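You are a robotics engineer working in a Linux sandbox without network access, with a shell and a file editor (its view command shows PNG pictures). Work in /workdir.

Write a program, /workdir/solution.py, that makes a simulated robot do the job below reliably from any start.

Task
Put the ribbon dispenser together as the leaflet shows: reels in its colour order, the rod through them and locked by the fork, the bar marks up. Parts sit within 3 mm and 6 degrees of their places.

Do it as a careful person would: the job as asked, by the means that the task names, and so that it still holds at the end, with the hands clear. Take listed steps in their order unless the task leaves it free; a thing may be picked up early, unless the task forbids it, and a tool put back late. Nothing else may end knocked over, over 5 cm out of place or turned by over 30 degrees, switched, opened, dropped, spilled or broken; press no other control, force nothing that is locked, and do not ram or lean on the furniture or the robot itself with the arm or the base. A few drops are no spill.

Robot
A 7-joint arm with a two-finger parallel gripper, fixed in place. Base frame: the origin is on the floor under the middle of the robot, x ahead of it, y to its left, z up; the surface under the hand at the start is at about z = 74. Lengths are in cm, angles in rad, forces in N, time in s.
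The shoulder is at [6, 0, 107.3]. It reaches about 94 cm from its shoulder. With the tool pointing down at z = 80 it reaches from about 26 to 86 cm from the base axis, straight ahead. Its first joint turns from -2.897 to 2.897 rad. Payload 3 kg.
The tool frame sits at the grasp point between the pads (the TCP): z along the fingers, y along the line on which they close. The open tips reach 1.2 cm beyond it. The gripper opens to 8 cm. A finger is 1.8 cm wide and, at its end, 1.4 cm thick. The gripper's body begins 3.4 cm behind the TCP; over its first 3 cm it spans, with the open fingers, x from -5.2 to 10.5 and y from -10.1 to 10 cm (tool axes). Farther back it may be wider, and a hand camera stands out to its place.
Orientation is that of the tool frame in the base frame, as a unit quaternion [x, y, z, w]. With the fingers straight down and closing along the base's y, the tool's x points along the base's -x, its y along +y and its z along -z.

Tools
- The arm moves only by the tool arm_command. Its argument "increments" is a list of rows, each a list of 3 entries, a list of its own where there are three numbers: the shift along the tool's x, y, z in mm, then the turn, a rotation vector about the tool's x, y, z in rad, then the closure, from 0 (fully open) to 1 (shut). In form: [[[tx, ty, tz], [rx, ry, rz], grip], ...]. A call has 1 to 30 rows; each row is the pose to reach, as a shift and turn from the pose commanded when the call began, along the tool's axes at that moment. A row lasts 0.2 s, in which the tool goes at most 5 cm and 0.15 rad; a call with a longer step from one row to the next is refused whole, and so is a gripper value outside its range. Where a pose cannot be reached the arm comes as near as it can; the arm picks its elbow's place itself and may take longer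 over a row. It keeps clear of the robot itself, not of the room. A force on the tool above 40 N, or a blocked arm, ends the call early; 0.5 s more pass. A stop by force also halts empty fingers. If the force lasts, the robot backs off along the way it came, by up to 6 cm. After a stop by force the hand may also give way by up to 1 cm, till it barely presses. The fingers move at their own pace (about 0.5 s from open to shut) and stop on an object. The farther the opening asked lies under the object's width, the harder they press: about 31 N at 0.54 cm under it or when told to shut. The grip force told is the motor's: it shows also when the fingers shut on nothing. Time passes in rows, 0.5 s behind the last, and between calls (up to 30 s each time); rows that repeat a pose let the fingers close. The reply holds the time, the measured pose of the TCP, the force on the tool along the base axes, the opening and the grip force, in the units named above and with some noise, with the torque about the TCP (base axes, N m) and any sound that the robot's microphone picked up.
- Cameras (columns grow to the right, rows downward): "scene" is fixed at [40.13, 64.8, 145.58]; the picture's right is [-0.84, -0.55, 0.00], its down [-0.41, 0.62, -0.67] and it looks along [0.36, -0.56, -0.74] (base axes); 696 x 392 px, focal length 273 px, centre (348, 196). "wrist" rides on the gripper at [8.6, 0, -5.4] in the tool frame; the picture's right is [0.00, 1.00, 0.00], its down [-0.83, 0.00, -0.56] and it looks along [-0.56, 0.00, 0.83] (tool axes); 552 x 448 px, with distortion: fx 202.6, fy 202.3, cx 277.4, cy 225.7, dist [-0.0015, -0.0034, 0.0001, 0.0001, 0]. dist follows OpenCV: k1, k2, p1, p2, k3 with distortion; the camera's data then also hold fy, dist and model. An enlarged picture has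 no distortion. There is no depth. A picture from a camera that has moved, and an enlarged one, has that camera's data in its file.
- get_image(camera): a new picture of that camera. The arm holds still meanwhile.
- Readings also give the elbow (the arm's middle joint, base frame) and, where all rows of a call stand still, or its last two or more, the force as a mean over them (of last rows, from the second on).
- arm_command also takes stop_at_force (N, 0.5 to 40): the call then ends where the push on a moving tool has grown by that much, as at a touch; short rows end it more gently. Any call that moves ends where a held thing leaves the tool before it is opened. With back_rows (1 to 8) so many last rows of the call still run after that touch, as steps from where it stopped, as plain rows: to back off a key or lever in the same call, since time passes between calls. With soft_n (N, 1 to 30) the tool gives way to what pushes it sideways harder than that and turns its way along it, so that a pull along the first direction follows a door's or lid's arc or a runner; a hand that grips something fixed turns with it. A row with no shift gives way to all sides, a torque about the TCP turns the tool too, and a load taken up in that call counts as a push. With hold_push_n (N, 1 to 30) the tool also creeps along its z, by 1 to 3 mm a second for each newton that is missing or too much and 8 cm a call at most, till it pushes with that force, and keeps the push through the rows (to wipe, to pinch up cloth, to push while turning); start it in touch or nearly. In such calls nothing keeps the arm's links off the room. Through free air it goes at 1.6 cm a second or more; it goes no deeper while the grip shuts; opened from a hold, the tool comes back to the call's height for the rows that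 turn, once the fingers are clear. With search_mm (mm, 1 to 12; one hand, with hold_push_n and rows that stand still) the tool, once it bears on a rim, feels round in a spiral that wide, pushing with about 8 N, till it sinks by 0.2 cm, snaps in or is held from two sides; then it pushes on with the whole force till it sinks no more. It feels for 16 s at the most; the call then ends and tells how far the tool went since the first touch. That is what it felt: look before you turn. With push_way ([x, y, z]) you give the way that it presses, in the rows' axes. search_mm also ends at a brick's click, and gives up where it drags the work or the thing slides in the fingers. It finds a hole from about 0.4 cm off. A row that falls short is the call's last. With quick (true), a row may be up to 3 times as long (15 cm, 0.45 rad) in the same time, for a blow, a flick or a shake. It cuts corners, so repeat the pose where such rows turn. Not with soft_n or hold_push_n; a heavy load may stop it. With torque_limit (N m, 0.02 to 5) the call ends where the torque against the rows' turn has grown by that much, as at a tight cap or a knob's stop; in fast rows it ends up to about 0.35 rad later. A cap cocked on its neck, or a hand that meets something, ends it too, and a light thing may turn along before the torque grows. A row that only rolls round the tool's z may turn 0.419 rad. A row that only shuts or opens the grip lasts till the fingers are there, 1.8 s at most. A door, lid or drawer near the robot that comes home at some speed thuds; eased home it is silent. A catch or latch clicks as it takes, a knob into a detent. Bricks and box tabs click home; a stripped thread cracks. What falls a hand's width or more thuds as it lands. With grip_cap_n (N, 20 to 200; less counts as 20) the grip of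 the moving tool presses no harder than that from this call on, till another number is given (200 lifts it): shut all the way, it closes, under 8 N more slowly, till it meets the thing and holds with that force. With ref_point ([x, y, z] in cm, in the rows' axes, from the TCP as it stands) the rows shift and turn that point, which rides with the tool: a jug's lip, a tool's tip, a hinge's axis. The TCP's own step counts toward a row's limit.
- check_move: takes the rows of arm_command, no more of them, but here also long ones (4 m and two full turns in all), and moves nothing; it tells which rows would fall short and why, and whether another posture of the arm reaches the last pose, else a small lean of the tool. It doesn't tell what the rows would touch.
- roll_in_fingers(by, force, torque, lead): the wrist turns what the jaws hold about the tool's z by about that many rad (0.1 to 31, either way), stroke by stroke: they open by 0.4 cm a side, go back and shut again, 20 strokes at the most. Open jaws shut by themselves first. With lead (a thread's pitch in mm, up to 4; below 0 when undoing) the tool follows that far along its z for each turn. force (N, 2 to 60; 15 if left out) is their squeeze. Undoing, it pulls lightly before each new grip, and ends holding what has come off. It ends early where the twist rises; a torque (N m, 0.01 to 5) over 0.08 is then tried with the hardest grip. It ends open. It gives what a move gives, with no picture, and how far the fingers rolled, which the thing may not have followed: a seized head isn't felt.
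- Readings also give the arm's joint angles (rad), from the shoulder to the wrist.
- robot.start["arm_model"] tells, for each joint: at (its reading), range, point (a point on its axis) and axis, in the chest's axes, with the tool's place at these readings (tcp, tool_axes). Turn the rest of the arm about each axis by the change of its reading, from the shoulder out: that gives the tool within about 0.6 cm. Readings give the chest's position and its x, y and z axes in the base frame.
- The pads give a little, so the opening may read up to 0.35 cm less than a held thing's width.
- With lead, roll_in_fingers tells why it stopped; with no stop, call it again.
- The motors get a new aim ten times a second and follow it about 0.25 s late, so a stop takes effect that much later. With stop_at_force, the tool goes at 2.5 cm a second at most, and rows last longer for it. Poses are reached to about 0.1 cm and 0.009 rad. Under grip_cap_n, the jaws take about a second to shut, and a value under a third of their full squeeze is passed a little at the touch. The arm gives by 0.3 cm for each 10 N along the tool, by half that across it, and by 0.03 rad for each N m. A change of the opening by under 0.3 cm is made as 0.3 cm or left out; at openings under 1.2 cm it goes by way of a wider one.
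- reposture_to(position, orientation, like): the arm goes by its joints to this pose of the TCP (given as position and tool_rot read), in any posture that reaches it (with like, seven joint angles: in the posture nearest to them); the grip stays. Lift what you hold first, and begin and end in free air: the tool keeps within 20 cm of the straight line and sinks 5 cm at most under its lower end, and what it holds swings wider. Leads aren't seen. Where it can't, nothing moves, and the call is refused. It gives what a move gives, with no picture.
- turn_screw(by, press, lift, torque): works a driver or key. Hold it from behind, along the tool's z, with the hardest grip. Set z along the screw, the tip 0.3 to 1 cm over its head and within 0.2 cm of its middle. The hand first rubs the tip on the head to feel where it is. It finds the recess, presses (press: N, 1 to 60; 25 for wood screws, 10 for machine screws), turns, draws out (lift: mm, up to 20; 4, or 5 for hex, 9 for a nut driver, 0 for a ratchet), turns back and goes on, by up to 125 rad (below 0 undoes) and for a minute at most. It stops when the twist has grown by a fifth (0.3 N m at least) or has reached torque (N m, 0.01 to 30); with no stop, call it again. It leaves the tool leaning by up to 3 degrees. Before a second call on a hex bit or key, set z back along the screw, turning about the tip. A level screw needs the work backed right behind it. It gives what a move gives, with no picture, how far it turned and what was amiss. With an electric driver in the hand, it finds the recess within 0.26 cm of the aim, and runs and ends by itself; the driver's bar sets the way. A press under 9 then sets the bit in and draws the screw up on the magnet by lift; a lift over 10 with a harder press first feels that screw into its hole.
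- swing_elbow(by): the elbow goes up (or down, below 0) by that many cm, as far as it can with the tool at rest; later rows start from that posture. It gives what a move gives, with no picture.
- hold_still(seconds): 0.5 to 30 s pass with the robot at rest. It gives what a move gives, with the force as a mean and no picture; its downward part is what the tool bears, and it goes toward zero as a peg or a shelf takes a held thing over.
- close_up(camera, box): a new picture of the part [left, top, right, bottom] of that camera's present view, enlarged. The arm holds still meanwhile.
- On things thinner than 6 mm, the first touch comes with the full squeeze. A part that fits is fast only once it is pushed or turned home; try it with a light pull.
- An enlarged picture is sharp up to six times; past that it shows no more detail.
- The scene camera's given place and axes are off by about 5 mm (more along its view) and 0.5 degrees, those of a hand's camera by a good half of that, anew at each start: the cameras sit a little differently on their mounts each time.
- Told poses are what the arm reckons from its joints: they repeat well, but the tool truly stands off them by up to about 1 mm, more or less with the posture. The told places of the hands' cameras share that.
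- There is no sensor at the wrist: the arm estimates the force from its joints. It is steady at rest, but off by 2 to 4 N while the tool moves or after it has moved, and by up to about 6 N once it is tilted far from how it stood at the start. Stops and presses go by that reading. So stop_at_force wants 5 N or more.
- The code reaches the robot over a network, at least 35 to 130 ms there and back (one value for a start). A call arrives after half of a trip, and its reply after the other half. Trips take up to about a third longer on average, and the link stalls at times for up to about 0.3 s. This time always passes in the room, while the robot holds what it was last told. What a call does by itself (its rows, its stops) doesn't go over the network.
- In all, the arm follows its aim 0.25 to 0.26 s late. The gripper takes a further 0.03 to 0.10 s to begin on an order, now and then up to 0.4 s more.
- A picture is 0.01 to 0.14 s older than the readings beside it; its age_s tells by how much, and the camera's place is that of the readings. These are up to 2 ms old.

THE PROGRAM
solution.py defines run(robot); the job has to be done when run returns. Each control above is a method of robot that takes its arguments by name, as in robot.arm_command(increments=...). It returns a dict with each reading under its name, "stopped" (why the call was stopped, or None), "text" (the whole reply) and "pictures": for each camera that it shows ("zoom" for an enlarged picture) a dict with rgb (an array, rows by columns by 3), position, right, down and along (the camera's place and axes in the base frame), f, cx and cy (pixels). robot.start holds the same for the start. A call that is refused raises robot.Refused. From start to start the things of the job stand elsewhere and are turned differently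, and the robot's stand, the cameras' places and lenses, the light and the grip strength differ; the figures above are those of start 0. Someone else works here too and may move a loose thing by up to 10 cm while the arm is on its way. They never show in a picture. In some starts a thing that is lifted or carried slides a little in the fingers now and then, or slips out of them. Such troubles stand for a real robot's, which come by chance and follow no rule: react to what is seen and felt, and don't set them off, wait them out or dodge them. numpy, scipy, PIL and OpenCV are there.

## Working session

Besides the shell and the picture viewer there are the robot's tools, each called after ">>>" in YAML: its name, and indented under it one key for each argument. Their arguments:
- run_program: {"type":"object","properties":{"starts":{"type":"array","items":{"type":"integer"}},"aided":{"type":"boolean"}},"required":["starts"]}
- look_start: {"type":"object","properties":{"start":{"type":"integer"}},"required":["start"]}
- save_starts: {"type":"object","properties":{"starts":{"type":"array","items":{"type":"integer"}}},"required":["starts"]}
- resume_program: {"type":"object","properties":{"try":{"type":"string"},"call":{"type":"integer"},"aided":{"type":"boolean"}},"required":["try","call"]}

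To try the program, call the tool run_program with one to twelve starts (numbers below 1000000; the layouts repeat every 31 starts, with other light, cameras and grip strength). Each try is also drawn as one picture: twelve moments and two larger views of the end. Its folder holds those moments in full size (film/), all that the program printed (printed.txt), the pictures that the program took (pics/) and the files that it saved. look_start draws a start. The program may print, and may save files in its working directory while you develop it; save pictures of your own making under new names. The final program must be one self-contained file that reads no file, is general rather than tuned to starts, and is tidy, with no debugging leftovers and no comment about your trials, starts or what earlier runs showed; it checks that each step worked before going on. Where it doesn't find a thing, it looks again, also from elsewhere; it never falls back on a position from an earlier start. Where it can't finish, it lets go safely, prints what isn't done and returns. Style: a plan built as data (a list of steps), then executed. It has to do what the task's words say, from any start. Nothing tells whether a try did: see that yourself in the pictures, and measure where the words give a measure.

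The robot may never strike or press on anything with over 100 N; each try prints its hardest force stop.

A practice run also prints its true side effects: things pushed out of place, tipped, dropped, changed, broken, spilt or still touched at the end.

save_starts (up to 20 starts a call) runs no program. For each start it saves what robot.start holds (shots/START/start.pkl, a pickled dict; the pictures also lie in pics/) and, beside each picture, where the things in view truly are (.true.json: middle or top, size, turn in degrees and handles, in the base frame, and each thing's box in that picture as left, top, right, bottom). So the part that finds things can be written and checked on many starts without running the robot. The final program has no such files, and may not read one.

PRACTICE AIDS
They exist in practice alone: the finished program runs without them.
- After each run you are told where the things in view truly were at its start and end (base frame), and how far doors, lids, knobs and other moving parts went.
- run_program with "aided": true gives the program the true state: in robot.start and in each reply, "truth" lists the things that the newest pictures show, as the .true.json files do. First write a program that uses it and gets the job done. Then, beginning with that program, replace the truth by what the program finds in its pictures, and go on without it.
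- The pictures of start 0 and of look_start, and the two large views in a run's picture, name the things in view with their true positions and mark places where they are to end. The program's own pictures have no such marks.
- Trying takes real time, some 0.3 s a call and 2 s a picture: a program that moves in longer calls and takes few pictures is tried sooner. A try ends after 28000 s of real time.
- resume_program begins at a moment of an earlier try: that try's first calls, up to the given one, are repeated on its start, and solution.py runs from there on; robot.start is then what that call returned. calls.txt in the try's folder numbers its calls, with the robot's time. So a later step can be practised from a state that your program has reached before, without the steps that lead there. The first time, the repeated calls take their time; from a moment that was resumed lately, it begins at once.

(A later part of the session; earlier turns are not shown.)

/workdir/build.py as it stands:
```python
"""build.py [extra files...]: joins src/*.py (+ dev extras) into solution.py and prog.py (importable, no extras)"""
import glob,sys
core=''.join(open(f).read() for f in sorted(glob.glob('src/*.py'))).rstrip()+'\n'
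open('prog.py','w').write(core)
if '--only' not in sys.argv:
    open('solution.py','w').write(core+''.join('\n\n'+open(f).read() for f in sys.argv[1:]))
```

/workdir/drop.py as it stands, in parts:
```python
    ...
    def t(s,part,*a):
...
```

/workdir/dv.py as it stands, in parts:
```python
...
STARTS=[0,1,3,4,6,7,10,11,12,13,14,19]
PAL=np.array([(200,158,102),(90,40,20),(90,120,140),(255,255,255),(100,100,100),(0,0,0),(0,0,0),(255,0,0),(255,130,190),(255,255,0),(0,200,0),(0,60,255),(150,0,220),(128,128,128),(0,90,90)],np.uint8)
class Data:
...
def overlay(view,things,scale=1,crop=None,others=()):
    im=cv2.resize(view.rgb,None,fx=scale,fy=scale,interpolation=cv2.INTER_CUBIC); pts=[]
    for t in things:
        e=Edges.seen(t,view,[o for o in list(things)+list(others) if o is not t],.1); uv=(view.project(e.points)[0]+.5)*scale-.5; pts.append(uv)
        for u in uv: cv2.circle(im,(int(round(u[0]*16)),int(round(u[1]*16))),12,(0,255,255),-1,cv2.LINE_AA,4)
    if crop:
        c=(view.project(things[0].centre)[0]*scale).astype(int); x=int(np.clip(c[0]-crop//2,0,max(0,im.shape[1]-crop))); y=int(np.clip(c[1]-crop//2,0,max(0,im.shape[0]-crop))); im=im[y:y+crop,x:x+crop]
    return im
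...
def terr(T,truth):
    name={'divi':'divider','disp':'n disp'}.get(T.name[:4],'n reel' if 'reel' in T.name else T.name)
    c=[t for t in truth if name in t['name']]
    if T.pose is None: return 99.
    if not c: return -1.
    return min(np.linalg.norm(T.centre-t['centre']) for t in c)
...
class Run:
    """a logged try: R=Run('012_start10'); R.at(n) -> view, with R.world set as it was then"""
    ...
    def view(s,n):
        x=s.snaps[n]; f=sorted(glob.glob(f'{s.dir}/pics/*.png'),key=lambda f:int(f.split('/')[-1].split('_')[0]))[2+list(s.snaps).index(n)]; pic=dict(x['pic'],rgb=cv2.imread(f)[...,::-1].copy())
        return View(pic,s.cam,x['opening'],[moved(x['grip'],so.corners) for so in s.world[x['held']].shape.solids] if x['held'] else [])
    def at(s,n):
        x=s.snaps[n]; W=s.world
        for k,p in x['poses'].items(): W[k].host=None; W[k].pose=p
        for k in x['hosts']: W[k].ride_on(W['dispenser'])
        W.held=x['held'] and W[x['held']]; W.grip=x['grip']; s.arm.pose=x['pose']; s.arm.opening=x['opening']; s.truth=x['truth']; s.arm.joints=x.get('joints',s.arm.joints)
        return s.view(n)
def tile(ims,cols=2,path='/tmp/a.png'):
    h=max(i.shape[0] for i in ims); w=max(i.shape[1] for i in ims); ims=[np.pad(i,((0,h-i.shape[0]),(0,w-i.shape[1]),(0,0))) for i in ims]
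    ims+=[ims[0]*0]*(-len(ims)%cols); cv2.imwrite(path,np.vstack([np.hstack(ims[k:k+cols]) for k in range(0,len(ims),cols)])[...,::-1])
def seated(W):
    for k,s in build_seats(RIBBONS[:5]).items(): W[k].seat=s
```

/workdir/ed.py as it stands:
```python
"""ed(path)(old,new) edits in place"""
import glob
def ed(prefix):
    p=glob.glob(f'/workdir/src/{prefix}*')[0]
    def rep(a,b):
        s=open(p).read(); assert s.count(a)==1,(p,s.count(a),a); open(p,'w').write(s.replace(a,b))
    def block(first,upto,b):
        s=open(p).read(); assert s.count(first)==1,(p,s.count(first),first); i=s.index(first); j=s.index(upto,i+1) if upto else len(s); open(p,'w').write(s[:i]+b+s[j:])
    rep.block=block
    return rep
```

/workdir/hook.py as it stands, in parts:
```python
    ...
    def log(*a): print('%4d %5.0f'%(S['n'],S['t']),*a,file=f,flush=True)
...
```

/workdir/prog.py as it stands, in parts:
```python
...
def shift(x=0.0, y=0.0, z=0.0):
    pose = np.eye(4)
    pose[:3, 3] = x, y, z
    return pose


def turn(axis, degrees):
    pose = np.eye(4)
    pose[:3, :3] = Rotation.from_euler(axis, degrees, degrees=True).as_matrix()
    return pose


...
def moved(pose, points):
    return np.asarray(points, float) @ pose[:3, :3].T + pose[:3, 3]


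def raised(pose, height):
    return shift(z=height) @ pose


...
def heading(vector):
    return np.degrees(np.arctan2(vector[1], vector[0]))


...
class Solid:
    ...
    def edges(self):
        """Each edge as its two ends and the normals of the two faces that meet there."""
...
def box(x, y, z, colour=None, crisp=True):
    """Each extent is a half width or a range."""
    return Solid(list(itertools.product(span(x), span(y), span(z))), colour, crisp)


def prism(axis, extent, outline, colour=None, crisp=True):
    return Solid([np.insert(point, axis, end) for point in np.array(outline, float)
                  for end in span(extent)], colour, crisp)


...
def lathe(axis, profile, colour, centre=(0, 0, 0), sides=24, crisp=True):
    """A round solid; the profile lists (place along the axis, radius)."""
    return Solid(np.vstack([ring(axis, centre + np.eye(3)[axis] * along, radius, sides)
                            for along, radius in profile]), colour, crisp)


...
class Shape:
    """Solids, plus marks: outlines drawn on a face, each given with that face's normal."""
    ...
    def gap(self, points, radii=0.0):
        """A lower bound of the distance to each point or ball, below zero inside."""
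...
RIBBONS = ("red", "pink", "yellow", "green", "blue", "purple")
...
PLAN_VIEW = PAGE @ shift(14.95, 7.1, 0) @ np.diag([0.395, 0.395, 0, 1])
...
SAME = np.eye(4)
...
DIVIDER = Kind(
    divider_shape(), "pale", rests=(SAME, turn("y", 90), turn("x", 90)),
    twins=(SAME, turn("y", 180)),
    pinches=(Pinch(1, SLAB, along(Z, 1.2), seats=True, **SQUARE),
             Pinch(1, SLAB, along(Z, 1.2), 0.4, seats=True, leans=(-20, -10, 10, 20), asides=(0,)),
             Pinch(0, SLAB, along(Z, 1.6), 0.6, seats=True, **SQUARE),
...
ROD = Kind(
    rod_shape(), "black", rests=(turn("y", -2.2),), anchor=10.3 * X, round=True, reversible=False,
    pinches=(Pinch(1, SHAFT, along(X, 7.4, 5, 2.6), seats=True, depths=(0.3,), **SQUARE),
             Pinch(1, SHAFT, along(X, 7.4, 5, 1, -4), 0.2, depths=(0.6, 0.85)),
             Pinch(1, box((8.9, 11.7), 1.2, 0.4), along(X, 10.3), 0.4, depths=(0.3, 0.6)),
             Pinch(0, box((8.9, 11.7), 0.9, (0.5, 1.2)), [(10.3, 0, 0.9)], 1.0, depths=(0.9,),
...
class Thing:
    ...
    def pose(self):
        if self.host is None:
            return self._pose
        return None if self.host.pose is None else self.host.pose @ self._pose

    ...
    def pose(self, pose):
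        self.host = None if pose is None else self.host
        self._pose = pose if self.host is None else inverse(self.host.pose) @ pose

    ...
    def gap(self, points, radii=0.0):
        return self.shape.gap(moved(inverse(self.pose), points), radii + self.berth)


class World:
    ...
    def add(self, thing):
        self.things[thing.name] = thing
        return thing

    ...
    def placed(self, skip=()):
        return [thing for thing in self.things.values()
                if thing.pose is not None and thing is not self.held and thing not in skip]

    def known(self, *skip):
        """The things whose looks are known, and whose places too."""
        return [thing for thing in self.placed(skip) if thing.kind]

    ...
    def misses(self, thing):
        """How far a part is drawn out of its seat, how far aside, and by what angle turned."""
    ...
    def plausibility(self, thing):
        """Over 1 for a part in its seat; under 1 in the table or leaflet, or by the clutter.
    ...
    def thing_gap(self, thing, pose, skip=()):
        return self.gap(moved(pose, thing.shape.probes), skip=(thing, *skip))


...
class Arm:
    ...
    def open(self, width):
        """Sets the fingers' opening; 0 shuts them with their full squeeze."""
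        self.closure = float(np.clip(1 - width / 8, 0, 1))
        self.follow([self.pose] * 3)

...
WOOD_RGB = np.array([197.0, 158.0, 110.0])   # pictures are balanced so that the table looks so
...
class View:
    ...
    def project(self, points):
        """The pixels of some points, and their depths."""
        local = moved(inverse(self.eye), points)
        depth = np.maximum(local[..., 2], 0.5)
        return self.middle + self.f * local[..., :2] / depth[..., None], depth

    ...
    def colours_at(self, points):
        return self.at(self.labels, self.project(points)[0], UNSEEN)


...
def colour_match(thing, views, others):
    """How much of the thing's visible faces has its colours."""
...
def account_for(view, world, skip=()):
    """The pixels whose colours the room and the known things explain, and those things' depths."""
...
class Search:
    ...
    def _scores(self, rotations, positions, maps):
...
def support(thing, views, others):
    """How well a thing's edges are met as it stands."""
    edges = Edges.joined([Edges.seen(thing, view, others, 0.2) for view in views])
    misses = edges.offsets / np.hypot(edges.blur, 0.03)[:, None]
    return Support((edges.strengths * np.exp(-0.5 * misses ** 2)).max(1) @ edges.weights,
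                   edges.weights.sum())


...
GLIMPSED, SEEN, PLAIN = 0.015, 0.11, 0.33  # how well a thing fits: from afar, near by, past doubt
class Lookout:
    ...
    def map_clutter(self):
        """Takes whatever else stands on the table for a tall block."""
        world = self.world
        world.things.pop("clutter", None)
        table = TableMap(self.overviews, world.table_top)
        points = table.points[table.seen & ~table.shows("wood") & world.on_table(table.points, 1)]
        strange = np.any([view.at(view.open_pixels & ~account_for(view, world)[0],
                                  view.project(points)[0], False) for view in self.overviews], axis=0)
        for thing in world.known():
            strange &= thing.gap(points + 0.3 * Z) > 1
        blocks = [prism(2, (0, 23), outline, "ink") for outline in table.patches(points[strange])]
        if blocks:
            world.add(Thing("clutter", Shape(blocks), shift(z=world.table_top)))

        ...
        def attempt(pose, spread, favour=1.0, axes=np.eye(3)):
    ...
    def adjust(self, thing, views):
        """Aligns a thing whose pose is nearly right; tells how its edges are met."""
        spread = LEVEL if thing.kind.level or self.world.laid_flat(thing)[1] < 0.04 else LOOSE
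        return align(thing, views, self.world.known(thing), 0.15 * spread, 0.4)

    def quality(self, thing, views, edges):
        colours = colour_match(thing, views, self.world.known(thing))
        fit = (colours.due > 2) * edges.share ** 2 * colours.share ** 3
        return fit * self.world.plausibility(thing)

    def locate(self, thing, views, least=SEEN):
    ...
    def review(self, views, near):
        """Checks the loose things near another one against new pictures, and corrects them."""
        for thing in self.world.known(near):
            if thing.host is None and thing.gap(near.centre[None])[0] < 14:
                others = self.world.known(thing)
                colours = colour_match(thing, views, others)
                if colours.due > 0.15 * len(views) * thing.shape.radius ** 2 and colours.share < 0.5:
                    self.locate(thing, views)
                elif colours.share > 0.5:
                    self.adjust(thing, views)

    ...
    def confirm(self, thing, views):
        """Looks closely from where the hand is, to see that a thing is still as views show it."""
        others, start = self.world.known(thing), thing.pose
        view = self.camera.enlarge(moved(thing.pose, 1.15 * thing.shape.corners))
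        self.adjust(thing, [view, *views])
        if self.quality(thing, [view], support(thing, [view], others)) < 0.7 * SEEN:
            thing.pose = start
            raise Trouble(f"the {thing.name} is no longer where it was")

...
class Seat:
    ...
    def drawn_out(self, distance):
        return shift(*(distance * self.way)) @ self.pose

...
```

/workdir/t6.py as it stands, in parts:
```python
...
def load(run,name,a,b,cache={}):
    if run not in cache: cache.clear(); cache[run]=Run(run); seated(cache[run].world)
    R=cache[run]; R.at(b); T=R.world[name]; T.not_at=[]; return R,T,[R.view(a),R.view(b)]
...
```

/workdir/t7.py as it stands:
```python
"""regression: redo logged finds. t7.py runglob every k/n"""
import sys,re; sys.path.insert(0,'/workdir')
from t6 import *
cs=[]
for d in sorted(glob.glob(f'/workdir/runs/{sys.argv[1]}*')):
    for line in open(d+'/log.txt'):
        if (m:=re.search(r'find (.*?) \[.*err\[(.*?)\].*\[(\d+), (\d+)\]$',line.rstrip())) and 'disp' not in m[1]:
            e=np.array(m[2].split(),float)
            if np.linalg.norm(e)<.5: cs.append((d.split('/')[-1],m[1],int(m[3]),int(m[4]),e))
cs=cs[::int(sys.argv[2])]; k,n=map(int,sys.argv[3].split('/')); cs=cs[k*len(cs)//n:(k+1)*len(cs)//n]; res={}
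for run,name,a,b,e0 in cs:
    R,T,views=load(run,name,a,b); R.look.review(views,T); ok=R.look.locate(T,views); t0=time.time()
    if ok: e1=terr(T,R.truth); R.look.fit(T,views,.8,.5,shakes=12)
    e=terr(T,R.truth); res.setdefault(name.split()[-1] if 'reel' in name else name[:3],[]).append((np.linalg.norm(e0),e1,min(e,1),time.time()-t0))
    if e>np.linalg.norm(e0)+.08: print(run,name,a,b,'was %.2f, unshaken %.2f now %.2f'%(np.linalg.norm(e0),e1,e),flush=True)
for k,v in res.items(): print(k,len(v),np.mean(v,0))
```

```bash
cd /workdir && cat > /tmp/q.py <<'E'
import sys; sys.path.insert(0,'/workdir')
from dv import *
R=Run('021_start13'); W=R.world; seated(W); ims=[]
R.at(613); F=W['fork']; vs=[R.view(607),R.view(609)]; v=R.view(613); oth=W.known(F)
print(F.pose.round(2),[t for t in R.truth if 'fork' in t['name']])
R.look.adjust(F,[v,*vs]); e=support(F,[v],oth); c=colour_match(F,[v],oth); print(e,e.share,c,c.share,W.plausibility(F))
ims=[overlay(v,[F],1,None,oth),PAL[v.labels]]+[overlay(x,[F],4,448,oth) for x in vs]
tile(ims,2)
E
python3 /tmp/q.py
```

```text
[[  0.    -0.87   0.5   38.29]
 [ -0.    -0.5   -0.87 -38.2 ]
 [  1.     0.    -0.    74.67]
 [  0.     0.     0.     1.  ]] [{'name': 'locking fork', 'centre': [38.2, -38.2, 74.6], 'size': [1.3, 2.4, 5.2], 'yaw': -60.0, 'tilt': 90, 'foot_top_z': [74.0, 75.3]}]
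Support(met=np.float64(11.145607861295856), due=np.float64(18.50693776469494)) 0.6022394413925115 Support(met=np.float64(2.5777393163945352), due=np.float64(8.180627681676869)) 0.315102876783918 1.0
```

View /tmp/a.png

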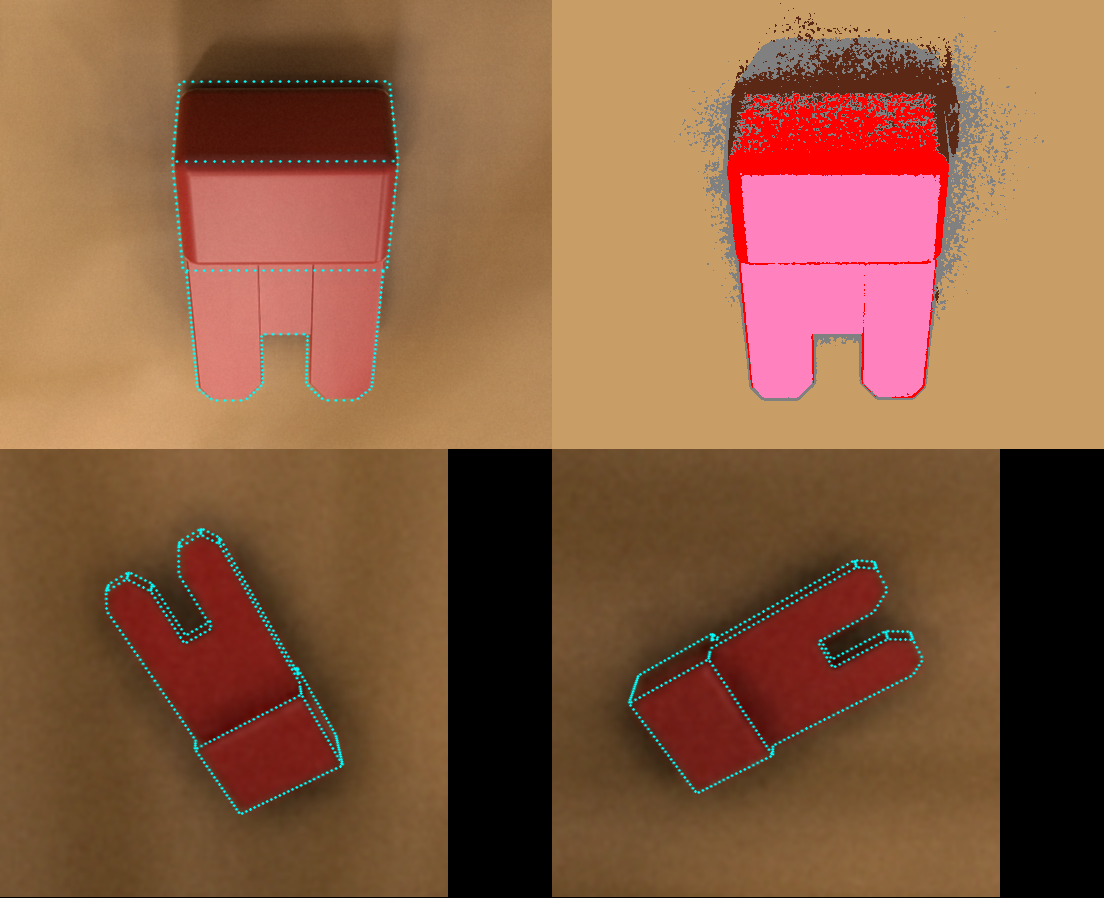

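```bash
cd /workdir && cat src/80_plan.py; grep -n 'COLOURS *=' -A3 src/*.py | head; grep -n 'RIBBONS *=' src/*.py
```

```text
# --------------------------------------------------------------------------------- planning

HOVER = 4.5   # how far over a thing the hand stops to look


@dataclass
class Seat:
    """Where a part belongs in the dispenser's frame, and how it gets there."""
    pose: np.ndarray           # never turned
    way: np.ndarray            # the direction from which it comes
    entry: float               # so far out it first meets its guides
    play: float                # how far they let it stray
    wiggle: np.ndarray         # the tool's shift and turn from one try at going in to the next
    releases: tuple = (0.0,)   # so far out it may be let go, to be pressed home afterwards

    def drawn_out(self, distance):
        return shift(*(distance * self.way)) @ self.pose

    @property
    def spread(self):
        return np.r_[np.maximum(self.way, self.play), np.full(3, self.play / 10)]


@dataclass
class Stance:
    """How the hand stands at a thing, to take it or to let it go."""
    path: list               # the tool's poses on its way there
    opening: float
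    out: np.ndarray          # the direction in which the open hand comes and goes
    room: float
    joints: np.ndarray = None   # a posture for the first pose

    @property
    def tool(self):
        return self.path[-1]


class Site:
    """A place where a thing lies or is to lie, and the ways in which the hand can be there.

    Each option is a path of the thing's poses. They are checked only as far as needed."""

    def __init__(self, arm, thing, options, grips, margins, costs=0.0):
        self.arm, self.thing, self.options, self.grips = arm, thing, options, grips
        self.margins, self.stances = margins, {}
        ends = np.array([option[-1] for option in options])
        self.tools = ends[:, None] @ np.array([grip.tool for grip in grips])
        heights = self.tools[:, :, 2]
        lowest = (heights[..., :3] @ hand_shape(0.5).corners.T).min(2) + heights[..., 3]
        leans = np.degrees(np.arccos(np.clip(-heights[..., 2], -1, 1)))
        self.costs = (leans / 60) ** 2 + np.abs(heights[..., 1]) + np.reshape(costs, (-1, 1))
        self.costs[(leans > 92) | (lowest < arm.world.table_top + 0.1)] = np.inf
        for tool in thing.not_by:
            self.costs[self._near(tool, 1, 15)] += 0.6
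        self.least = self.costs.min(0)

    def best(self, index):
        return self.stances.get((self.costs[:, index].argmin(), index))

    def has_room(self, index):
        """Whether the best option for a grip is known to have room; if not, that is looked into."""
        if self.best(index):
            return True
        option = self.costs[:, index].argmin()
        stance = self.stances[option, index] = self._stance(self.options[option], self.grips[index])
        self.costs[option, index] += 0.25 - min(stance.room, 0.5) if stance else np.inf
        self.least[index] = self.costs[:, index].min()
        return False

    def is_reached(self, index):
        stance = self.best(index)
        if stance.joints is None:
            stance.joints = self.arm.posture(*stance.path, skip=(self.thing,))
        if stance.joints is None:
            self.costs[self._near(stance.tool, 1, 2)] = np.inf
            self.least = self.costs.min(0)
        return stance.joints is not None

    def _near(self, tool, distance, angle):
        limits = np.r_[np.full(3, np.radians(angle)), distance]
        return np.all(np.abs(self.tools - tool) < limits, axis=(2, 3))

    def _stance(self, option, grip):
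        world, thing = self.arm.world, self.thing
        path = [pose @ grip.tool for pose in option]
        tool, closed = path[-1], hand_shape(round(grip.width + 0.3, 1))
        out = unit(Z - tool[2, 1] * tool[:3, 1])
        if not world.held and closed.gap(moved(inverse(grip.tool), thing.shape.probes)).min() < 0:
            return None
        lying = Thing(thing.name, thing.shape, option[-1])
        stances = []
        for margin in self.margins:
            opening, room = min(grip.width + margin, 8), 3.0
            for height in (0, 1, 2.2, HOVER):
                if room > 0.08:
                    pose = shift(*(height * out)) @ tool
                    room = min(room, world.fine_gap(pose, opening, thing, lying))
            stances.append(Stance(path, opening, out, room))
            if room > 0.3 or world.hand_gap(tool, grip.width, (thing,)) < 0:
                break
        stance = max(stances, key=lambda each: each.room)
        if len(path) == 1:
            stance.path = [shift(*(HOVER * out)) @ tool, tool]
        if stance.room > 0.08 and all(world.hand_gap(pose, grip.width, (thing,)) > 0.08
                                      for pose in along_path(path)):
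            return stance
        return None


class Planner:
    """Chooses how to grip a thing, and where to set it down if it has to be gripped anew."""
    TAKING, LEAVING = (1.8, 1.0, 0.6), (0.9, 0.5)   # how much wider than a thing the hand opens

    def __init__(self, world, arm):
        self.world, self.arm, self.random = world, arm, np.random.default_rng(0)

    def to_seat(self, thing):
        """A grip with the stances for taking a thing and for seating it, or None."""
        grips = [grip for grip in thing.kind.grips if grip.seats]
        return self._choose(grips, self._source(thing, grips), self._seat_site(thing, grips))

    def can_seat(self, thing):
        grips = [grip for grip in thing.kind.grips if grip.seats]
        move = self._choose(grips, self._seat_site(thing, grips))
        return move is not None and move[1].tool[2, 2] < -0.99

    def to_table(self, thing):
        """A grip with the stances for taking a thing and for setting it down more handily."""
        grips = thing.kind.grips
        source = self._source(thing, grips)
        for rest in thing.kind.rests:
            move = self._choose(grips, source, self._rest_site(thing, rest, grips))
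            if move:
                return move
        return None

    def on_to_seat(self, thing, grip):
        """The stance for seating a thing that is held already, or None."""
        move = self._choose([grip], self._seat_site(thing, [grip]))
        return move and move[1]

    def on_to_table(self, thing, grip):
        """The stance for setting down a thing that is held already; at worst just as it hangs."""
        hanging = turn("y", 180) @ inverse(grip.tool)
        corners = np.vstack([thing.shape.corners, moved(grip.tool, hand_shape(0.5).corners)])
        for rest in (*thing.kind.rests, raised(hanging, 0.3 - moved(hanging, corners)[:, 2].min())):
            if move := self._choose([grip], self._rest_site(thing, rest, [grip])):
                return move[1]
        raise Trouble(f"there is no way to set the {thing.name} down")

    def to_slide(self, thing):
        """The shut hand's path for sliding a thing out of a cramped place, and a posture for it."""
        world, centre = self.world, thing.centre
        points, skip = moved(thing.pose, thing.shape.probes), (thing, world["table"])

        def room(slide, height):
            return world.gap(points + slide + height * Z, skip=skip)

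        def crampedness(slide):
            tall = [each for each in world.placed() if each.name in ("walls", "leaflet", "clutter")]
            return (0.04 * np.linalg.norm(slide) - min(room(slide, 0.75), 2.5)
                    - 0.15 * min(12, *(each.gap(points + slide).min() for each in tall))
                    + 0.2 * sum(max(0, 6 - np.linalg.norm(centre + slide - place))
                                for place in thing.slid_from))

        slides = [moved(turn("z", yaw), length * X)
                  for yaw in range(0, 360, 10) for length in (2, 4, 7, 11, 16)]
        least = min(room(0, 0.35), 0.1) - 0.1
        slides = [slide for slide in sorted(slides, key=crampedness)
                  if world.on_table(centre + slide, 2) and np.linalg.norm((centre + slide)[:2]) < 86
                  and all(room(part * slide, 0.35) > least for part in np.linspace(0, 1, 12))]
        for spot in sorted(points[::len(points) // 8], key=lambda p: np.linalg.norm(p - centre)):
            spot = 0.75 * spot + 0.25 * centre
            spot[2] = points[np.linalg.norm((points - spot)[:, :2], axis=1) < 1, 2].max()
            tools = [tool_down(spot, yaw, tilt) @ shift(-0.9 * np.sign(tilt), 0, -1.2)
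                     for tilt in sorted(range(-50, 36, 5), key=abs) for yaw in range(0, 360, 15)]
            tools = [tool for tool in tools if self._is_clear([tool, raised(tool, HOVER)], thing)]
            move = self._first_clear(([raised(tool, HOVER), tool, shift(*slide) @ tool]
                                      for slide in slides[:12] for tool in tools), thing)
            if move:
                return move
        raise Trouble(f"there is no way to get at the {thing.name}")

    def to_press(self, thing):
        """The shut hand's path for pressing a part home, and a posture for it."""
        frame, seat, paths = self.world["dispenser"].pose, thing.seat, []
        out = self.world.misses(thing)[0] + 0.6
        end = moved(seat.pose, (thing.shape.corners @ seat.way).max() * seat.way)
        for yaw in (0, 180, 90, 270):
            fingertip = moved(tool_down((0, 0, 0), yaw), rectangle(0.9, 1.6, 1.2))
            home = frame @ tool_down(end - (fingertip @ seat.way).min() * seat.way, yaw)
            start = shift(*(out * frame[:3, :3] @ seat.way)) @ home
            paths.append([raised(start, HOVER), start, home])
        move = self._first_clear(paths, thing)
        if move is None:
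            raise Trouble(f"there is no way to press the {thing.name} home")
        return move

    def _is_clear(self, path, thing, opening=0):
        return all(self.world.hand_gap(pose, opening, (thing,)) > 0.15 for pose in along_path(path))

    def _first_clear(self, paths, thing, opening=0):
        for path in paths:
            joints = self.arm.posture(*path) if self._is_clear(path, thing, opening) else None
            if joints is not None:
                return path, joints
        return None

    def has_room(self, parts):
        """Whether every part can be brought to its seat where the dispenser stands."""
        dispenser = self.world["dispenser"]
        with self.world.supposing():
            for part in parts:
                part.pose = dispenser.pose @ part.seat.pose
                part.ride_on(dispenser)
            for part in reversed(parts):
                if not self.can_seat(part):
                    return False
                part.pose = None
        return True

    def to_swivel(self, parts):
        """The hand's path for turning the dispenser by an end wall till there is room, or None."""
        dispenser = self.world["dispenser"]
        start = dispenser.pose
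        choices = itertools.product((THIN_WALL, THICK_WALL), range(-90, 91, 10),
                                    (0, -5, 5, -10, 10), (True, False))
        for wall, angle, pull, first in sorted(choices, key=lambda c: abs(c[1]) + 3 * abs(c[2])):
            pivot = (-np.mean(wall), -1.1, 0)
            poses = [start @ shift(pull * first) @ about(pivot, turn("z", part * angle))
                     for part in np.linspace(0, 1, abs(angle) // 5 + 1)]
            poses = [start, *poses, poses[-1] @ shift(pull * (not first))]
            if not self._can_drag(poses) or not all(
                    self._has_room_at(poses[-1] @ about(pivot, turn("z", more)), parts)
                    for more in (0, -6, 6)):
                continue
            holds = [tool_down((np.mean(wall), aside, WALL_TOP + height), yaw)
                     for aside, height in ((0, -0.7), (3.3, 0.3), (-3.3, 0.3)) for yaw in (90, -90)]
            paths = [[pose @ hold for pose in (raised(start, HOVER), *poses)] for hold in holds]
            paths = [path for path in paths if self._is_clear(path[:2], dispenser, 4)]
            with self.world.supposing(gone=self.world.riders(dispenser)):
                if move := self._first_clear(paths, dispenser, 4):
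                    return move
        return None

    def _can_drag(self, poses):
        world, dispenser = self.world, self.world["dispenser"]
        skip = world["table"], *world.riders(dispenser)
        least = min(world.thing_gap(dispenser, poses[0], skip), 1.0) - 0.2
        return all(world.thing_gap(dispenser, pose, skip) > least
                   and world.on_table(moved(pose, dispenser.shape.corners), 2).all()
                   for pose in along_path(poses))

    def _has_room_at(self, pose, parts):
        with self.world.supposing():
            self.world["dispenser"].pose = pose
            return self.has_room(parts)

    def _source(self, thing, grips):
        options = [[pose] for pose in thing.kind.alike(thing.pose)]
        return Site(self.arm, thing, options, grips, self.TAKING)

    def _seat_site(self, thing, grips):
        """The paths lead from above the seat, where it is seen, to its entry and into it."""
        world, frame, seat = self.world, self.world["dispenser"].pose, thing.seat
        outside = frame @ seat.drawn_out(seat.entry + 0.8)
        lowest = moved(outside, thing.shape.corners)[:, 2].min()
        height = outside[2, 3] + max(world.table_top + WALL_TOP + 2.5 - lowest, 0)
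        paths = [[*(raised(pose, height - pose[2, 3]) for pose in (inside, outside)), outside, inside]
                 for inside in (frame @ seat.drawn_out(release) for release in seat.releases)]
        filled = [each for each in world.known() if each.host or each.kind is DISPENSER]
        blocked = any(world.thing_gap(thing, pose, filled) < 0.3 for pose in along_path(paths[0]))
        turns = [inverse(outside) @ pose for pose in thing.kind.alike(outside)]
        options = [[pose @ each for pose in path] for path in paths for each in turns]
        costs = np.repeat(0.1 * np.array(seat.releases), len(turns))
        return Site(self.arm, thing, options, grips, self.LEAVING, np.inf if blocked else costs)

    def _rest_site(self, thing, rest, grips):
        spot = shift(*self.free_spot(thing))
        turns = (SAME, turn("z", 180)) if thing.kind.reversible else (SAME,)
        if thing.kind.round:
            turns = [each @ turn("x", spin) for each in turns for spin in (0, 180)]
        poses = [spot @ turn("z", yaw) @ rest for yaw in range(0, 360, 30)]
        rooms = np.array([self.world.thing_gap(thing, pose, (self.world["table"],)) for pose in poses])
        costs = np.where(rooms > 0.5, 0.3 * (3 - rooms), np.inf) + 0.05 * self.random.random(12)
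        options = [[pose @ each] for pose in poses for each in turns]
        return Site(self.arm, thing, options, grips, self.LEAVING, np.repeat(costs, len(turns)))

    def free_spot(self, thing):
        """A place on the table with room all round, in easy reach and near the thing."""
        world = self.world
        spots = np.array([moved(turn("z", bearing), (reach, 0, world.table_top))
                          for bearing in range(-180, 180, 3) for reach in range(44, 70, 2)])
        size = thing.shape.radius
        spots = spots[world.on_table(spots, size + 6)]
        room = np.min([other.gap(spots + 0.3 * Z) for other in world.placed((thing, world["table"]))], axis=0)
        near = self.arm.pose[:3, 3] if thing is world.held else thing.centre
        costs = (10 * (size + 9 - room).clip(0) + np.abs(np.linalg.norm(spots[:, :2], axis=1) - 54)
                 + 0.2 * np.linalg.norm(spots - near, axis=1))
        return spots[costs.argmin()]

    @staticmethod
    def _choose(grips, *sites):
        costs = np.array([grip.cost for grip in grips])
        for _ in range(6000):
            totals = costs + sum(site.least for site in sites)
            index = totals.argmin()
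            if totals[index] == np.inf:
                break
            if all(site.has_room(index) for site in sites) \
                    and all(site.is_reached(index) for site in sites):
                return (grips[index], *(site.best(index) for site in sites))
        return None


def build_seats(order):
    """Each part's seat, in the leaflet's order of steps."""
    lengthwise, crosswise, pitch = np.eye(6)[[0, 1, 4]]
    seats = {name: Seat(shift(x, 0, PLATE_TOP + 2), Z, 1.8, 0.05, 0.1 * (lengthwise + crosswise))
             for name, x in zip(DIVIDERS, DIVIDER_PLACES)}
    seats |= {f"{colour} reel": Seat(shift(x, 0, AXIS_HEIGHT), Z, 4.4, 0.3, 0.15 * lengthwise)
              for colour, x in zip(order, REEL_PLACES)}
    seats["rod"] = Seat(shift(0.45, 0, AXIS_HEIGHT), X, 20.5, 0.015, 0.03 * pitch, (3, 5.4, 7.8))
    seats["fork"] = Seat(shift(np.mean(FORK_SLOT), 0, WALL_TOP - 0.8), Z, 3.4, 0.02,
                         0.15 * lengthwise, (0, 0.9, 1.8))
    seats["bar"] = Seat(shift(0, PEG_Y, PLATE_TOP + 0.7), Z, 1.05, 0.03, 0.15 * lengthwise, (0.95,))
    return seats


src/20_shapes.py:148:COLOURS = ("wood", "walnut", "slate", "pale", "grey", "black", "ink") + RIBBONS
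src/20_shapes.py-149-
src/20_shapes.py-150-# The dispenser's origin lies under the middle of its trough. Its x runs from the thick wall
src/20_shapes.py-151-# (fork) to the thin wall (knob), and the pegs are on its -y side.
src/20_shapes.py:147:RIBBONS = ("red", "pink", "yellow", "green", "blue", "purple")
```

```bash
cd /workdir && python3 - <<'E'
from ed import ed
r=ed('20')
r('"grey", "black", "ink") + RIBBONS','"grey", "black", "ink", "glossy red") + RIBBONS')
r('''    solids = [box(0.63, 1.18, (0.8, 2.6), "red"), box(0.2, 1.2, (-1.04, 0.8), "red")]
    return Shape(solids + [prism(0, 0.2, prong * (side, 1), "red") for side in (-1, 1)], grain=0.1)
''','''    colour = "glossy red"
    solids = [box(0.63, 1.18, (0.8, 2.6), colour), box(0.2, 1.2, (-1.04, 0.8), colour)]
    return Shape(solids + [prism(0, 0.2, prong * (side, 1), colour) for side in (-1, 1)], grain=0.1)
''')
r=ed('60')
r('''("pale", "black", -0.05)]:''','''("pale", "black", -0.05), ("glossy red", "red", 1.0),
                                  ("glossy red", "pink", 0.1)]:''')
r=ed('70')
r('''                for out in (world.misses(thing)[0], 0):
                    attempt(frame @ seat.drawn_out(out), seat.spread, favour, frame[:3, :3])
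''','''                twins = zip(kind.twins, (1, 0.96)) if kind is DIVIDER else [(SAME, 1)]
                for out, (twin, odds) in itertools.product((world.misses(thing)[0], 0), twins):
                    attempt(frame @ seat.drawn_out(out) @ twin, seat.spread, odds * favour,
                            frame[:3, :3])
''')
r("2.5 if kind is ROD else 1.4","{ROD: 2.5, DIVIDER: 1.8}.get(kind, 1.4)")
r('''        sides = [heading(centre) + side for side in (-45, 45)]
''','''        sides = heading(centre) + np.array([-45, 45]) + self.arm.random.uniform(-20, 20)
''')
r('"""Two pictures from near a thing, from two sides."""','"""Two pictures from near a thing, from two sides that are never quite the same."""')
E
sed -i 's/(0,0,0),(0,0,0),(255,0,0)/(0,0,0),(0,0,0),(255,0,0),(255,0,0)/' dv.py
python3 build.py --only; cat > /tmp/q.py <<'E'
import sys,re; sys.path.insert(0,'/workdir')
from t6 import *
for d in sorted(glob.glob('/workdir/runs/0[12][9016]_start*')):
    if not re.search('01[69]|02',d): continue
    run=d.split('/')[-1]; k=0
    for l in open(d+'/log.txt'):
        if m:=re.search(r'find (.*?) \[.*\[(\d+), (\d+)\]$',l.rstrip()): last=m
        if (m:=re.match(r'\s*(\d+).*confirm the (.*) is no longer',l)) and k<3:
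            k+=1; R,T,vs=load(run,m[2],int(last[2]),int(last[3])); v=R.at(int(m[1])); e0=terr(T,R.truth); oth=R.world.known(T)
            R.look.adjust(T,[v,*vs]); e=support(T,[v],oth); c=colour_match(T,[v],oth); print(run,m[1],m[2],'err %.2f edges %.2f col %.2f due %.1f q %.3f'%(e0,e.share,c.share,c.due,R.look.quality(T,[v],e)))
E
python3 /tmp/q.py
```

```text
016_start14 312 fork err 4.31 edges 0.20 col 0.15 due 5.0 q 0.000
016_start16 291 rod err 0.31 edges 0.19 col 0.85 due 14.4 q 0.022
016_start18 101 divider 3 err 26.15 edges 0.16 col 0.94 due 4.1 q 0.000
019_start34 344 fork err 5.47 edges 0.02 col 0.00 due 11.4 q 0.000
019_start46 273 rod err 0.54 edges 0.25 col 0.84 due 15.2 q 0.038
020_start1 281 divider 4 err 30.00 edges 0.50 col 0.42 due 4.4 q 0.000
020_start1 299 divider 4 err 29.95 edges 0.37 col 0.94 due 19.9 q 0.000
020_start1 343 divider 4 err 30.03 edges 0.29 col 0.91 due 21.8 q 0.000
020_start3 237 divider 4 err 26.66 edges 0.32 col 0.91 due 22.2 q 0.000
020_start3 331 divider 4 err 27.00 edges 0.30 col 0.92 due 22.0 q 0.000
020_start3 388 divider 4 err 26.98 edges 0.52 col 0.49 due 5.0 q 0.000
020_start5 455 rod err 1.70 edges 0.33 col 0.86 due 12.1 q 0.051
020_start5 563 rod err 4.09 edges 0.36 col 0.54 due 9.0 q 0.019
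020_start5 1826 rod err 1.21 edges 0.43 col 0.70 due 15.5 q 0.064
020_start6 716 rod err 0.59 edges 0.34 col 0.94 due 14.0 q 0.070
020_start6 724 rod err 0.61 edges 0.24 col 0.79 due 14.1 q 0.022
021_start13 613 fork err 0.12 edges 0.60 col 0.96 due 8.2 q 0.321
021_start13 624 fork err 0.11 edges 0.61 col 0.96 due 8.2 q 0.329
021_start13 635 fork err 0.12 edges 0.59 col 0.95 due 8.2 q 0.304
021_start14 151 divider 3 err 0.07 edges 0.95 col 1.00 due 1.6 q 0.000
021_start14 163 divider 3 err 0.08 edges 0.95 col 1.00 due 1.6 q 0.000
021_start14 177 divider 3 err 0.08 edges 0.94 col 1.00 due 1.6 q 0.000
021_start34 80 divider 1 err 0.39 edges 0.26 col 0.85 due 1.1 q 0.000
021_start34 102 divider 1 err 0.38 edges 0.22 col 0.66 due 0.9 q 0.000
021_start34 146 divider 1 err 0.43 edges 0.62 col 0.95 due 1.9 q 0.000
```

```bash
cd /workdir && python3 - <<'E'
from ed import ed
r=ed('70')
r('''        if self.quality(thing, [view], support(thing, [view], others)) < 0.7 * SEEN:
''','''        edges = support(thing, [view], others)
        if edges.share < 0.7 and self.quality(thing, [view], edges) < 0.7 * SEEN:
''')
E
awk 'length>100{print FILENAME":"FNR":"length": "$0}' src/*.py; cat src/10_geom.py | head -40; cat drop.py late.py build.py
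```

```text
src/25_kinds.py:31:101:         tools = [shift(*spot) @ closing @ turn("y", lean) @ turn("z", flip) @ shift(aside, 0, -depth)
src/30_world.py:46:101:         self.add(Thing("column", Shape([lathe(2, [(0, 15), (120, 15)], None, (6, 0, 0), 12)]), SAME))
src/30_world.py:105:102:                 over = np.all((local > plate.min(0)[:2] + 0.3) & (local < plate.max(0)[:2] - 0.3), -1)
src/50_view.py:136:101:         balanced = cv2.GaussianBlur(np.float32(self.rgb), (0, 0), 0.6) * WOOD_RGB / cast / brightness
src/60_fit.py:148:104:             scores = self._scores(rotations, anchors - rotations @ kind.anchor, maps).reshape(-1, brood)
src/60_fit.py:149:101:             winners = (scores.argmax(1) + brood * np.arange(len(scores)))[np.argsort(-scores.max(1))]
src/60_fit.py:157:107:             anchors[:, 2] += tilting * (self.world.depth(corners + anchors[:, None]).max(1) - 0.25).clip(0)
src/60_fit.py:174:102:             shown = (toward @ self.normals.T).clip(0) * inside * (depths < nearest[row, column] + 0.5)
src/60_fit.py:194:104:         one, two, bend = (np.sum(a * b, 1) for a, b in ((first, rays), (second, rays), (first, second)))
src/60_fit.py:266:102:     steps = np.r_[np.zeros((1, 7)), np.random.default_rng(0).normal(size=(40, 7)) * scatter @ frame.T]
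src/70_look.py:80:102:                                   view.project(points)[0], False) for view in self.overviews], axis=0)
src/70_look.py:127:101:                 seen = [views[1].colours_at(moved(leaflet.pose @ PLAN_VIEW, band)) for band in bands]
src/70_look.py:242:101:                 if colours.due > 0.15 * len(views) * thing.shape.radius ** 2 and colours.share < 0.5:
src/80_plan.py:269:102:         paths = [[*(raised(pose, height - pose[2, 3]) for pose in (inside, outside)), outside, inside]
src/80_plan.py:284:103:         rooms = np.array([self.world.thing_gap(thing, pose, (self.world["table"],)) for pose in poses])
src/80_plan.py:296:110:         room = np.min([other.gap(spots + 0.3 * Z) for other in world.placed((thing, world["table"]))], axis=0)
"""Puts the ribbon dispenser together as its leaflet shows.

Lengths are in cm and angles in degrees (joint angles in rad). A pose is a 4 x 4 matrix in the
base frame. Every thing has a model of convex solids, which serves both to find it in the
pictures and to keep the hand clear of it.
"""
import itertools
from contextlib import contextmanager, suppress
from dataclasses import dataclass
from functools import cache, cached_property

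import cv2
import numpy as np
from scipy import ndimage
from scipy.linalg import block_diag
from scipy.spatial import ConvexHull
from scipy.spatial.transform import Rotation


class Trouble(Exception):
    """Something went otherwise than planned; the step may be tried again."""


# ------------------------------------------------------------------------------------ poses

def shift(x=0.0, y=0.0, z=0.0):
    pose = np.eye(4)
    pose[:3, 3] = x, y, z
    return pose


def turn(axis, degrees):
    pose = np.eye(4)
    pose[:3, :3] = Rotation.from_euler(axis, degrees, degrees=True).as_matrix()
    return pose


def make_pose(position, rotation):
    pose = shift(*position)
    pose[:3, :3] = rotation
def extra(S,log,wrap):
    take=Fitter._take; done=set(); R={}
    CH={'divi':.6,'rod':1,'fork':1,'bar':1}
    def t(s,part,*a):
        take(s,part,*a)
        if part.name in done: return
        done.add(part.name); arm,W=s.arm,s.world
        rng=R.setdefault(0,np.random.default_rng(int(s.camera.first.rgb.sum())%100000))
        if rng.random()>CH.get(part.name[:4],.4): return
        for _ in range(20):
            way=moved(turn('z',rng.uniform(-70,70)),unit((W['dispenser'].centre-arm.pose[:3,3])*(1,1,0)))
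            goal=shift(*(rng.uniform(1,13)*way+rng.uniform(0,4)*Z))@arm.pose@turn('z',rng.uniform(-20,20))
            if all(arm.hand_room(p)>.3 for p in along_path([arm.pose,goal])) and arm._track(arm.joints,arm.pose,[goal]): break
        else: return
        arm.line(goal); W.lose(arm.pose); arm.open(min(8,arm.opening+1.5)); log('DROPPED',part.name,goal[:3,3])
        raise Trouble('dropped')
    Fitter._take=t
_extra0=globals().get('extra')
def extra(S,log,wrap):
    if _extra0: _extra0(S,log,wrap)
    mr=Fitter.make_room
    Fitter.make_room=lambda s: mr(s) if any(p.host for p in s.parts) else True
"""build.py [extra files...]: joins src/*.py (+ dev extras) into solution.py and prog.py (importable, no extras)"""
import glob,sys
core=''.join(open(f).read() for f in sorted(glob.glob('src/*.py'))).rstrip()+'\n'
open('prog.py','w').write(core)
if '--only' not in sys.argv:
    open('solution.py','w').write(core+''.join('\n\n'+open(f).read() for f in sys.argv[1:]))
```

```bash
cd /workdir && python3 - <<'E'
from ed import ed
r=ed('25')
r('''        tools = [shift(*spot) @ closing @ turn("y", lean) @ turn("z", flip) @ shift(aside, 0, -depth)
                 for spot, lean, flip, aside, depth in choices]''','''        tools = [shift(*spot) @ closing @ turn("y", lean) @ turn("z", flip)
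                 @ shift(aside, 0, -depth) for spot, lean, flip, aside, depth in choices]''')
r=ed('30')
r('''        self.add(Thing("column", Shape([lathe(2, [(0, 15), (120, 15)], None, (6, 0, 0), 12)]), SAME))
''','''        column = lathe(2, [(0, 15), (120, 15)], None, (6, 0, 0), 12)   # the robot's own
        self.add(Thing("column", Shape([column]), SAME))
''')
r('''                over = np.all((local > plate.min(0)[:2] + 0.3) & (local < plate.max(0)[:2] - 0.3), -1)
                floor[over] = self.table_top + plate[:, 2].max()
''','''                low, high = plate.min(0), plate.max(0)
                over = np.all((local > low[:2] + 0.3) & (local < high[:2] - 0.3), axis=-1)
                floor[over] = self.table_top + high[2]
''')
r=ed('50')
r('''        balanced = cv2.GaussianBlur(np.float32(self.rgb), (0, 0), 0.6) * WOOD_RGB / cast / brightness
''','''        gains = WOOD_RGB / cast / brightness
        balanced = cv2.GaussianBlur(np.float32(self.rgb), (0, 0), 0.6) * gains
''')
r=ed('60')
r('''            scores = self._scores(rotations, anchors - rotations @ kind.anchor, maps).reshape(-1, brood)
            winners = (scores.argmax(1) + brood * np.arange(len(scores)))[np.argsort(-scores.max(1))]
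            brood = 25
            parents = np.repeat(winners[:kept], brood)
''','''            positions = anchors - rotations @ kind.anchor
            scores = self._scores(rotations, positions, maps).reshape(-1, brood)
            winners = scores.argmax(1) + brood * np.arange(len(scores))
            brood = 25
            parents = np.repeat(winners[np.argsort(-scores.max(1))[:kept]], brood)
''')
r('''            anchors[:, 2] += tilting * (self.world.depth(corners + anchors[:, None]).max(1) - 0.25).clip(0)
''','''            sunk = self.world.depth(corners + anchors[:, None]).max(1)
            anchors[:, 2] += tilting * (sunk - 0.25).clip(0)
''')
r('''            shown = (toward @ self.normals.T).clip(0) * inside * (depths < nearest[row, column] + 0.5)
''','''            in_front = depths < nearest[row, column] + 0.5
            shown = (toward @ self.normals.T).clip(0) * inside * in_front
''')
r('''        one, two, bend = (np.sum(a * b, 1) for a, b in ((first, rays), (second, rays), (first, second)))
''','''        one, two = np.sum(first * rays, 1), np.sum(second * rays, 1)
        bend = np.sum(first * second, 1)
''')
r('''    steps = np.r_[np.zeros((1, 7)), np.random.default_rng(0).normal(size=(40, 7)) * scatter @ frame.T]
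''','''    scattered = np.random.default_rng(0).normal(size=(40, 7)) * scatter @ frame.T
    steps = np.r_[np.zeros((1, 7)), scattered]
''')
r=ed('70')
r('''        strange = np.any([view.at(view.open_pixels & ~account_for(view, world)[0],
                                  view.project(points)[0], False) for view in self.overviews], axis=0)
''','''        strange = np.zeros(len(points), bool)
        for view in self.overviews:
            unexplained = view.open_pixels & ~account_for(view, world)[0]
            strange |= view.at(unexplained, view.project(points)[0], False)
''')
r('''                seen = [views[1].colours_at(moved(leaflet.pose @ PLAN_VIEW, band)) for band in bands]
''','''                frame = leaflet.pose @ PLAN_VIEW
                seen = [views[1].colours_at(moved(frame, band)) for band in bands]
''')
r('''                others = self.world.known(thing)
                colours = colour_match(thing, views, others)
                if colours.due > 0.15 * len(views) * thing.shape.radius ** 2 and colours.share < 0.5:
''','''                colours = colour_match(thing, views, self.world.known(thing))
                in_view = colours.due > 0.15 * len(views) * thing.shape.radius ** 2
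                if in_view and colours.share < 0.5:
''')
r=ed('80')
r('''        paths = [[*(raised(pose, height - pose[2, 3]) for pose in (inside, outside)), outside, inside]
                 for inside in (frame @ seat.drawn_out(release) for release in seat.releases)]
''','''        over = raised(outside, height - outside[2, 3])
        paths = [[raised(inside, height - inside[2, 3]), over, outside, inside]
                 for inside in (frame @ seat.drawn_out(release) for release in seat.releases)]
''')
r('''        rooms = np.array([self.world.thing_gap(thing, pose, (self.world["table"],)) for pose in poses])
''','''        skip = (self.world["table"],)
        rooms = np.array([self.world.thing_gap(thing, pose, skip) for pose in poses])
''')
r('''        room = np.min([other.gap(spots + 0.3 * Z) for other in world.placed((thing, world["table"]))], axis=0)
''','''        others = world.placed((thing, world["table"]))
        room = np.min([other.gap(spots + 0.3 * Z) for other in others], axis=0)
''')
E
awk 'length>100{print FILENAME":"FNR":"length": "$0}' src/*.py; python3 build.py --only; (python3 t7.py 019 6 0/2 > /tmp/o0 & python3 t7.py 019 6 1/2 > /tmp/o1; wait; cat /tmp/o0 /tmp/o1)
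```

```text
div 12 [0.077 0.078 0.078 1.287]
reel 15 [0.098 0.096 0.096 1.483]
rod 4 [0.169 0.169 0.171 1.382]
bar 3 [0.046 0.046 0.046 2.376]
for 4 [0.098 0.096 0.097 2.002]
reel 15 [0.11  0.111 0.111 1.475]
rod 2 [0.199 0.197 0.197 0.9  ]
div 17 [0.08 0.08 0.08 1.69]
for 3 [0.207 0.206 0.206 1.976]
bar 1 [0.073 0.075 0.075 1.465]
```

```bash
cd /workdir && python3 build.py hook.py && python3 -c "import ast;ast.parse(open('solution.py').read())"
```

```text
(no output)
```

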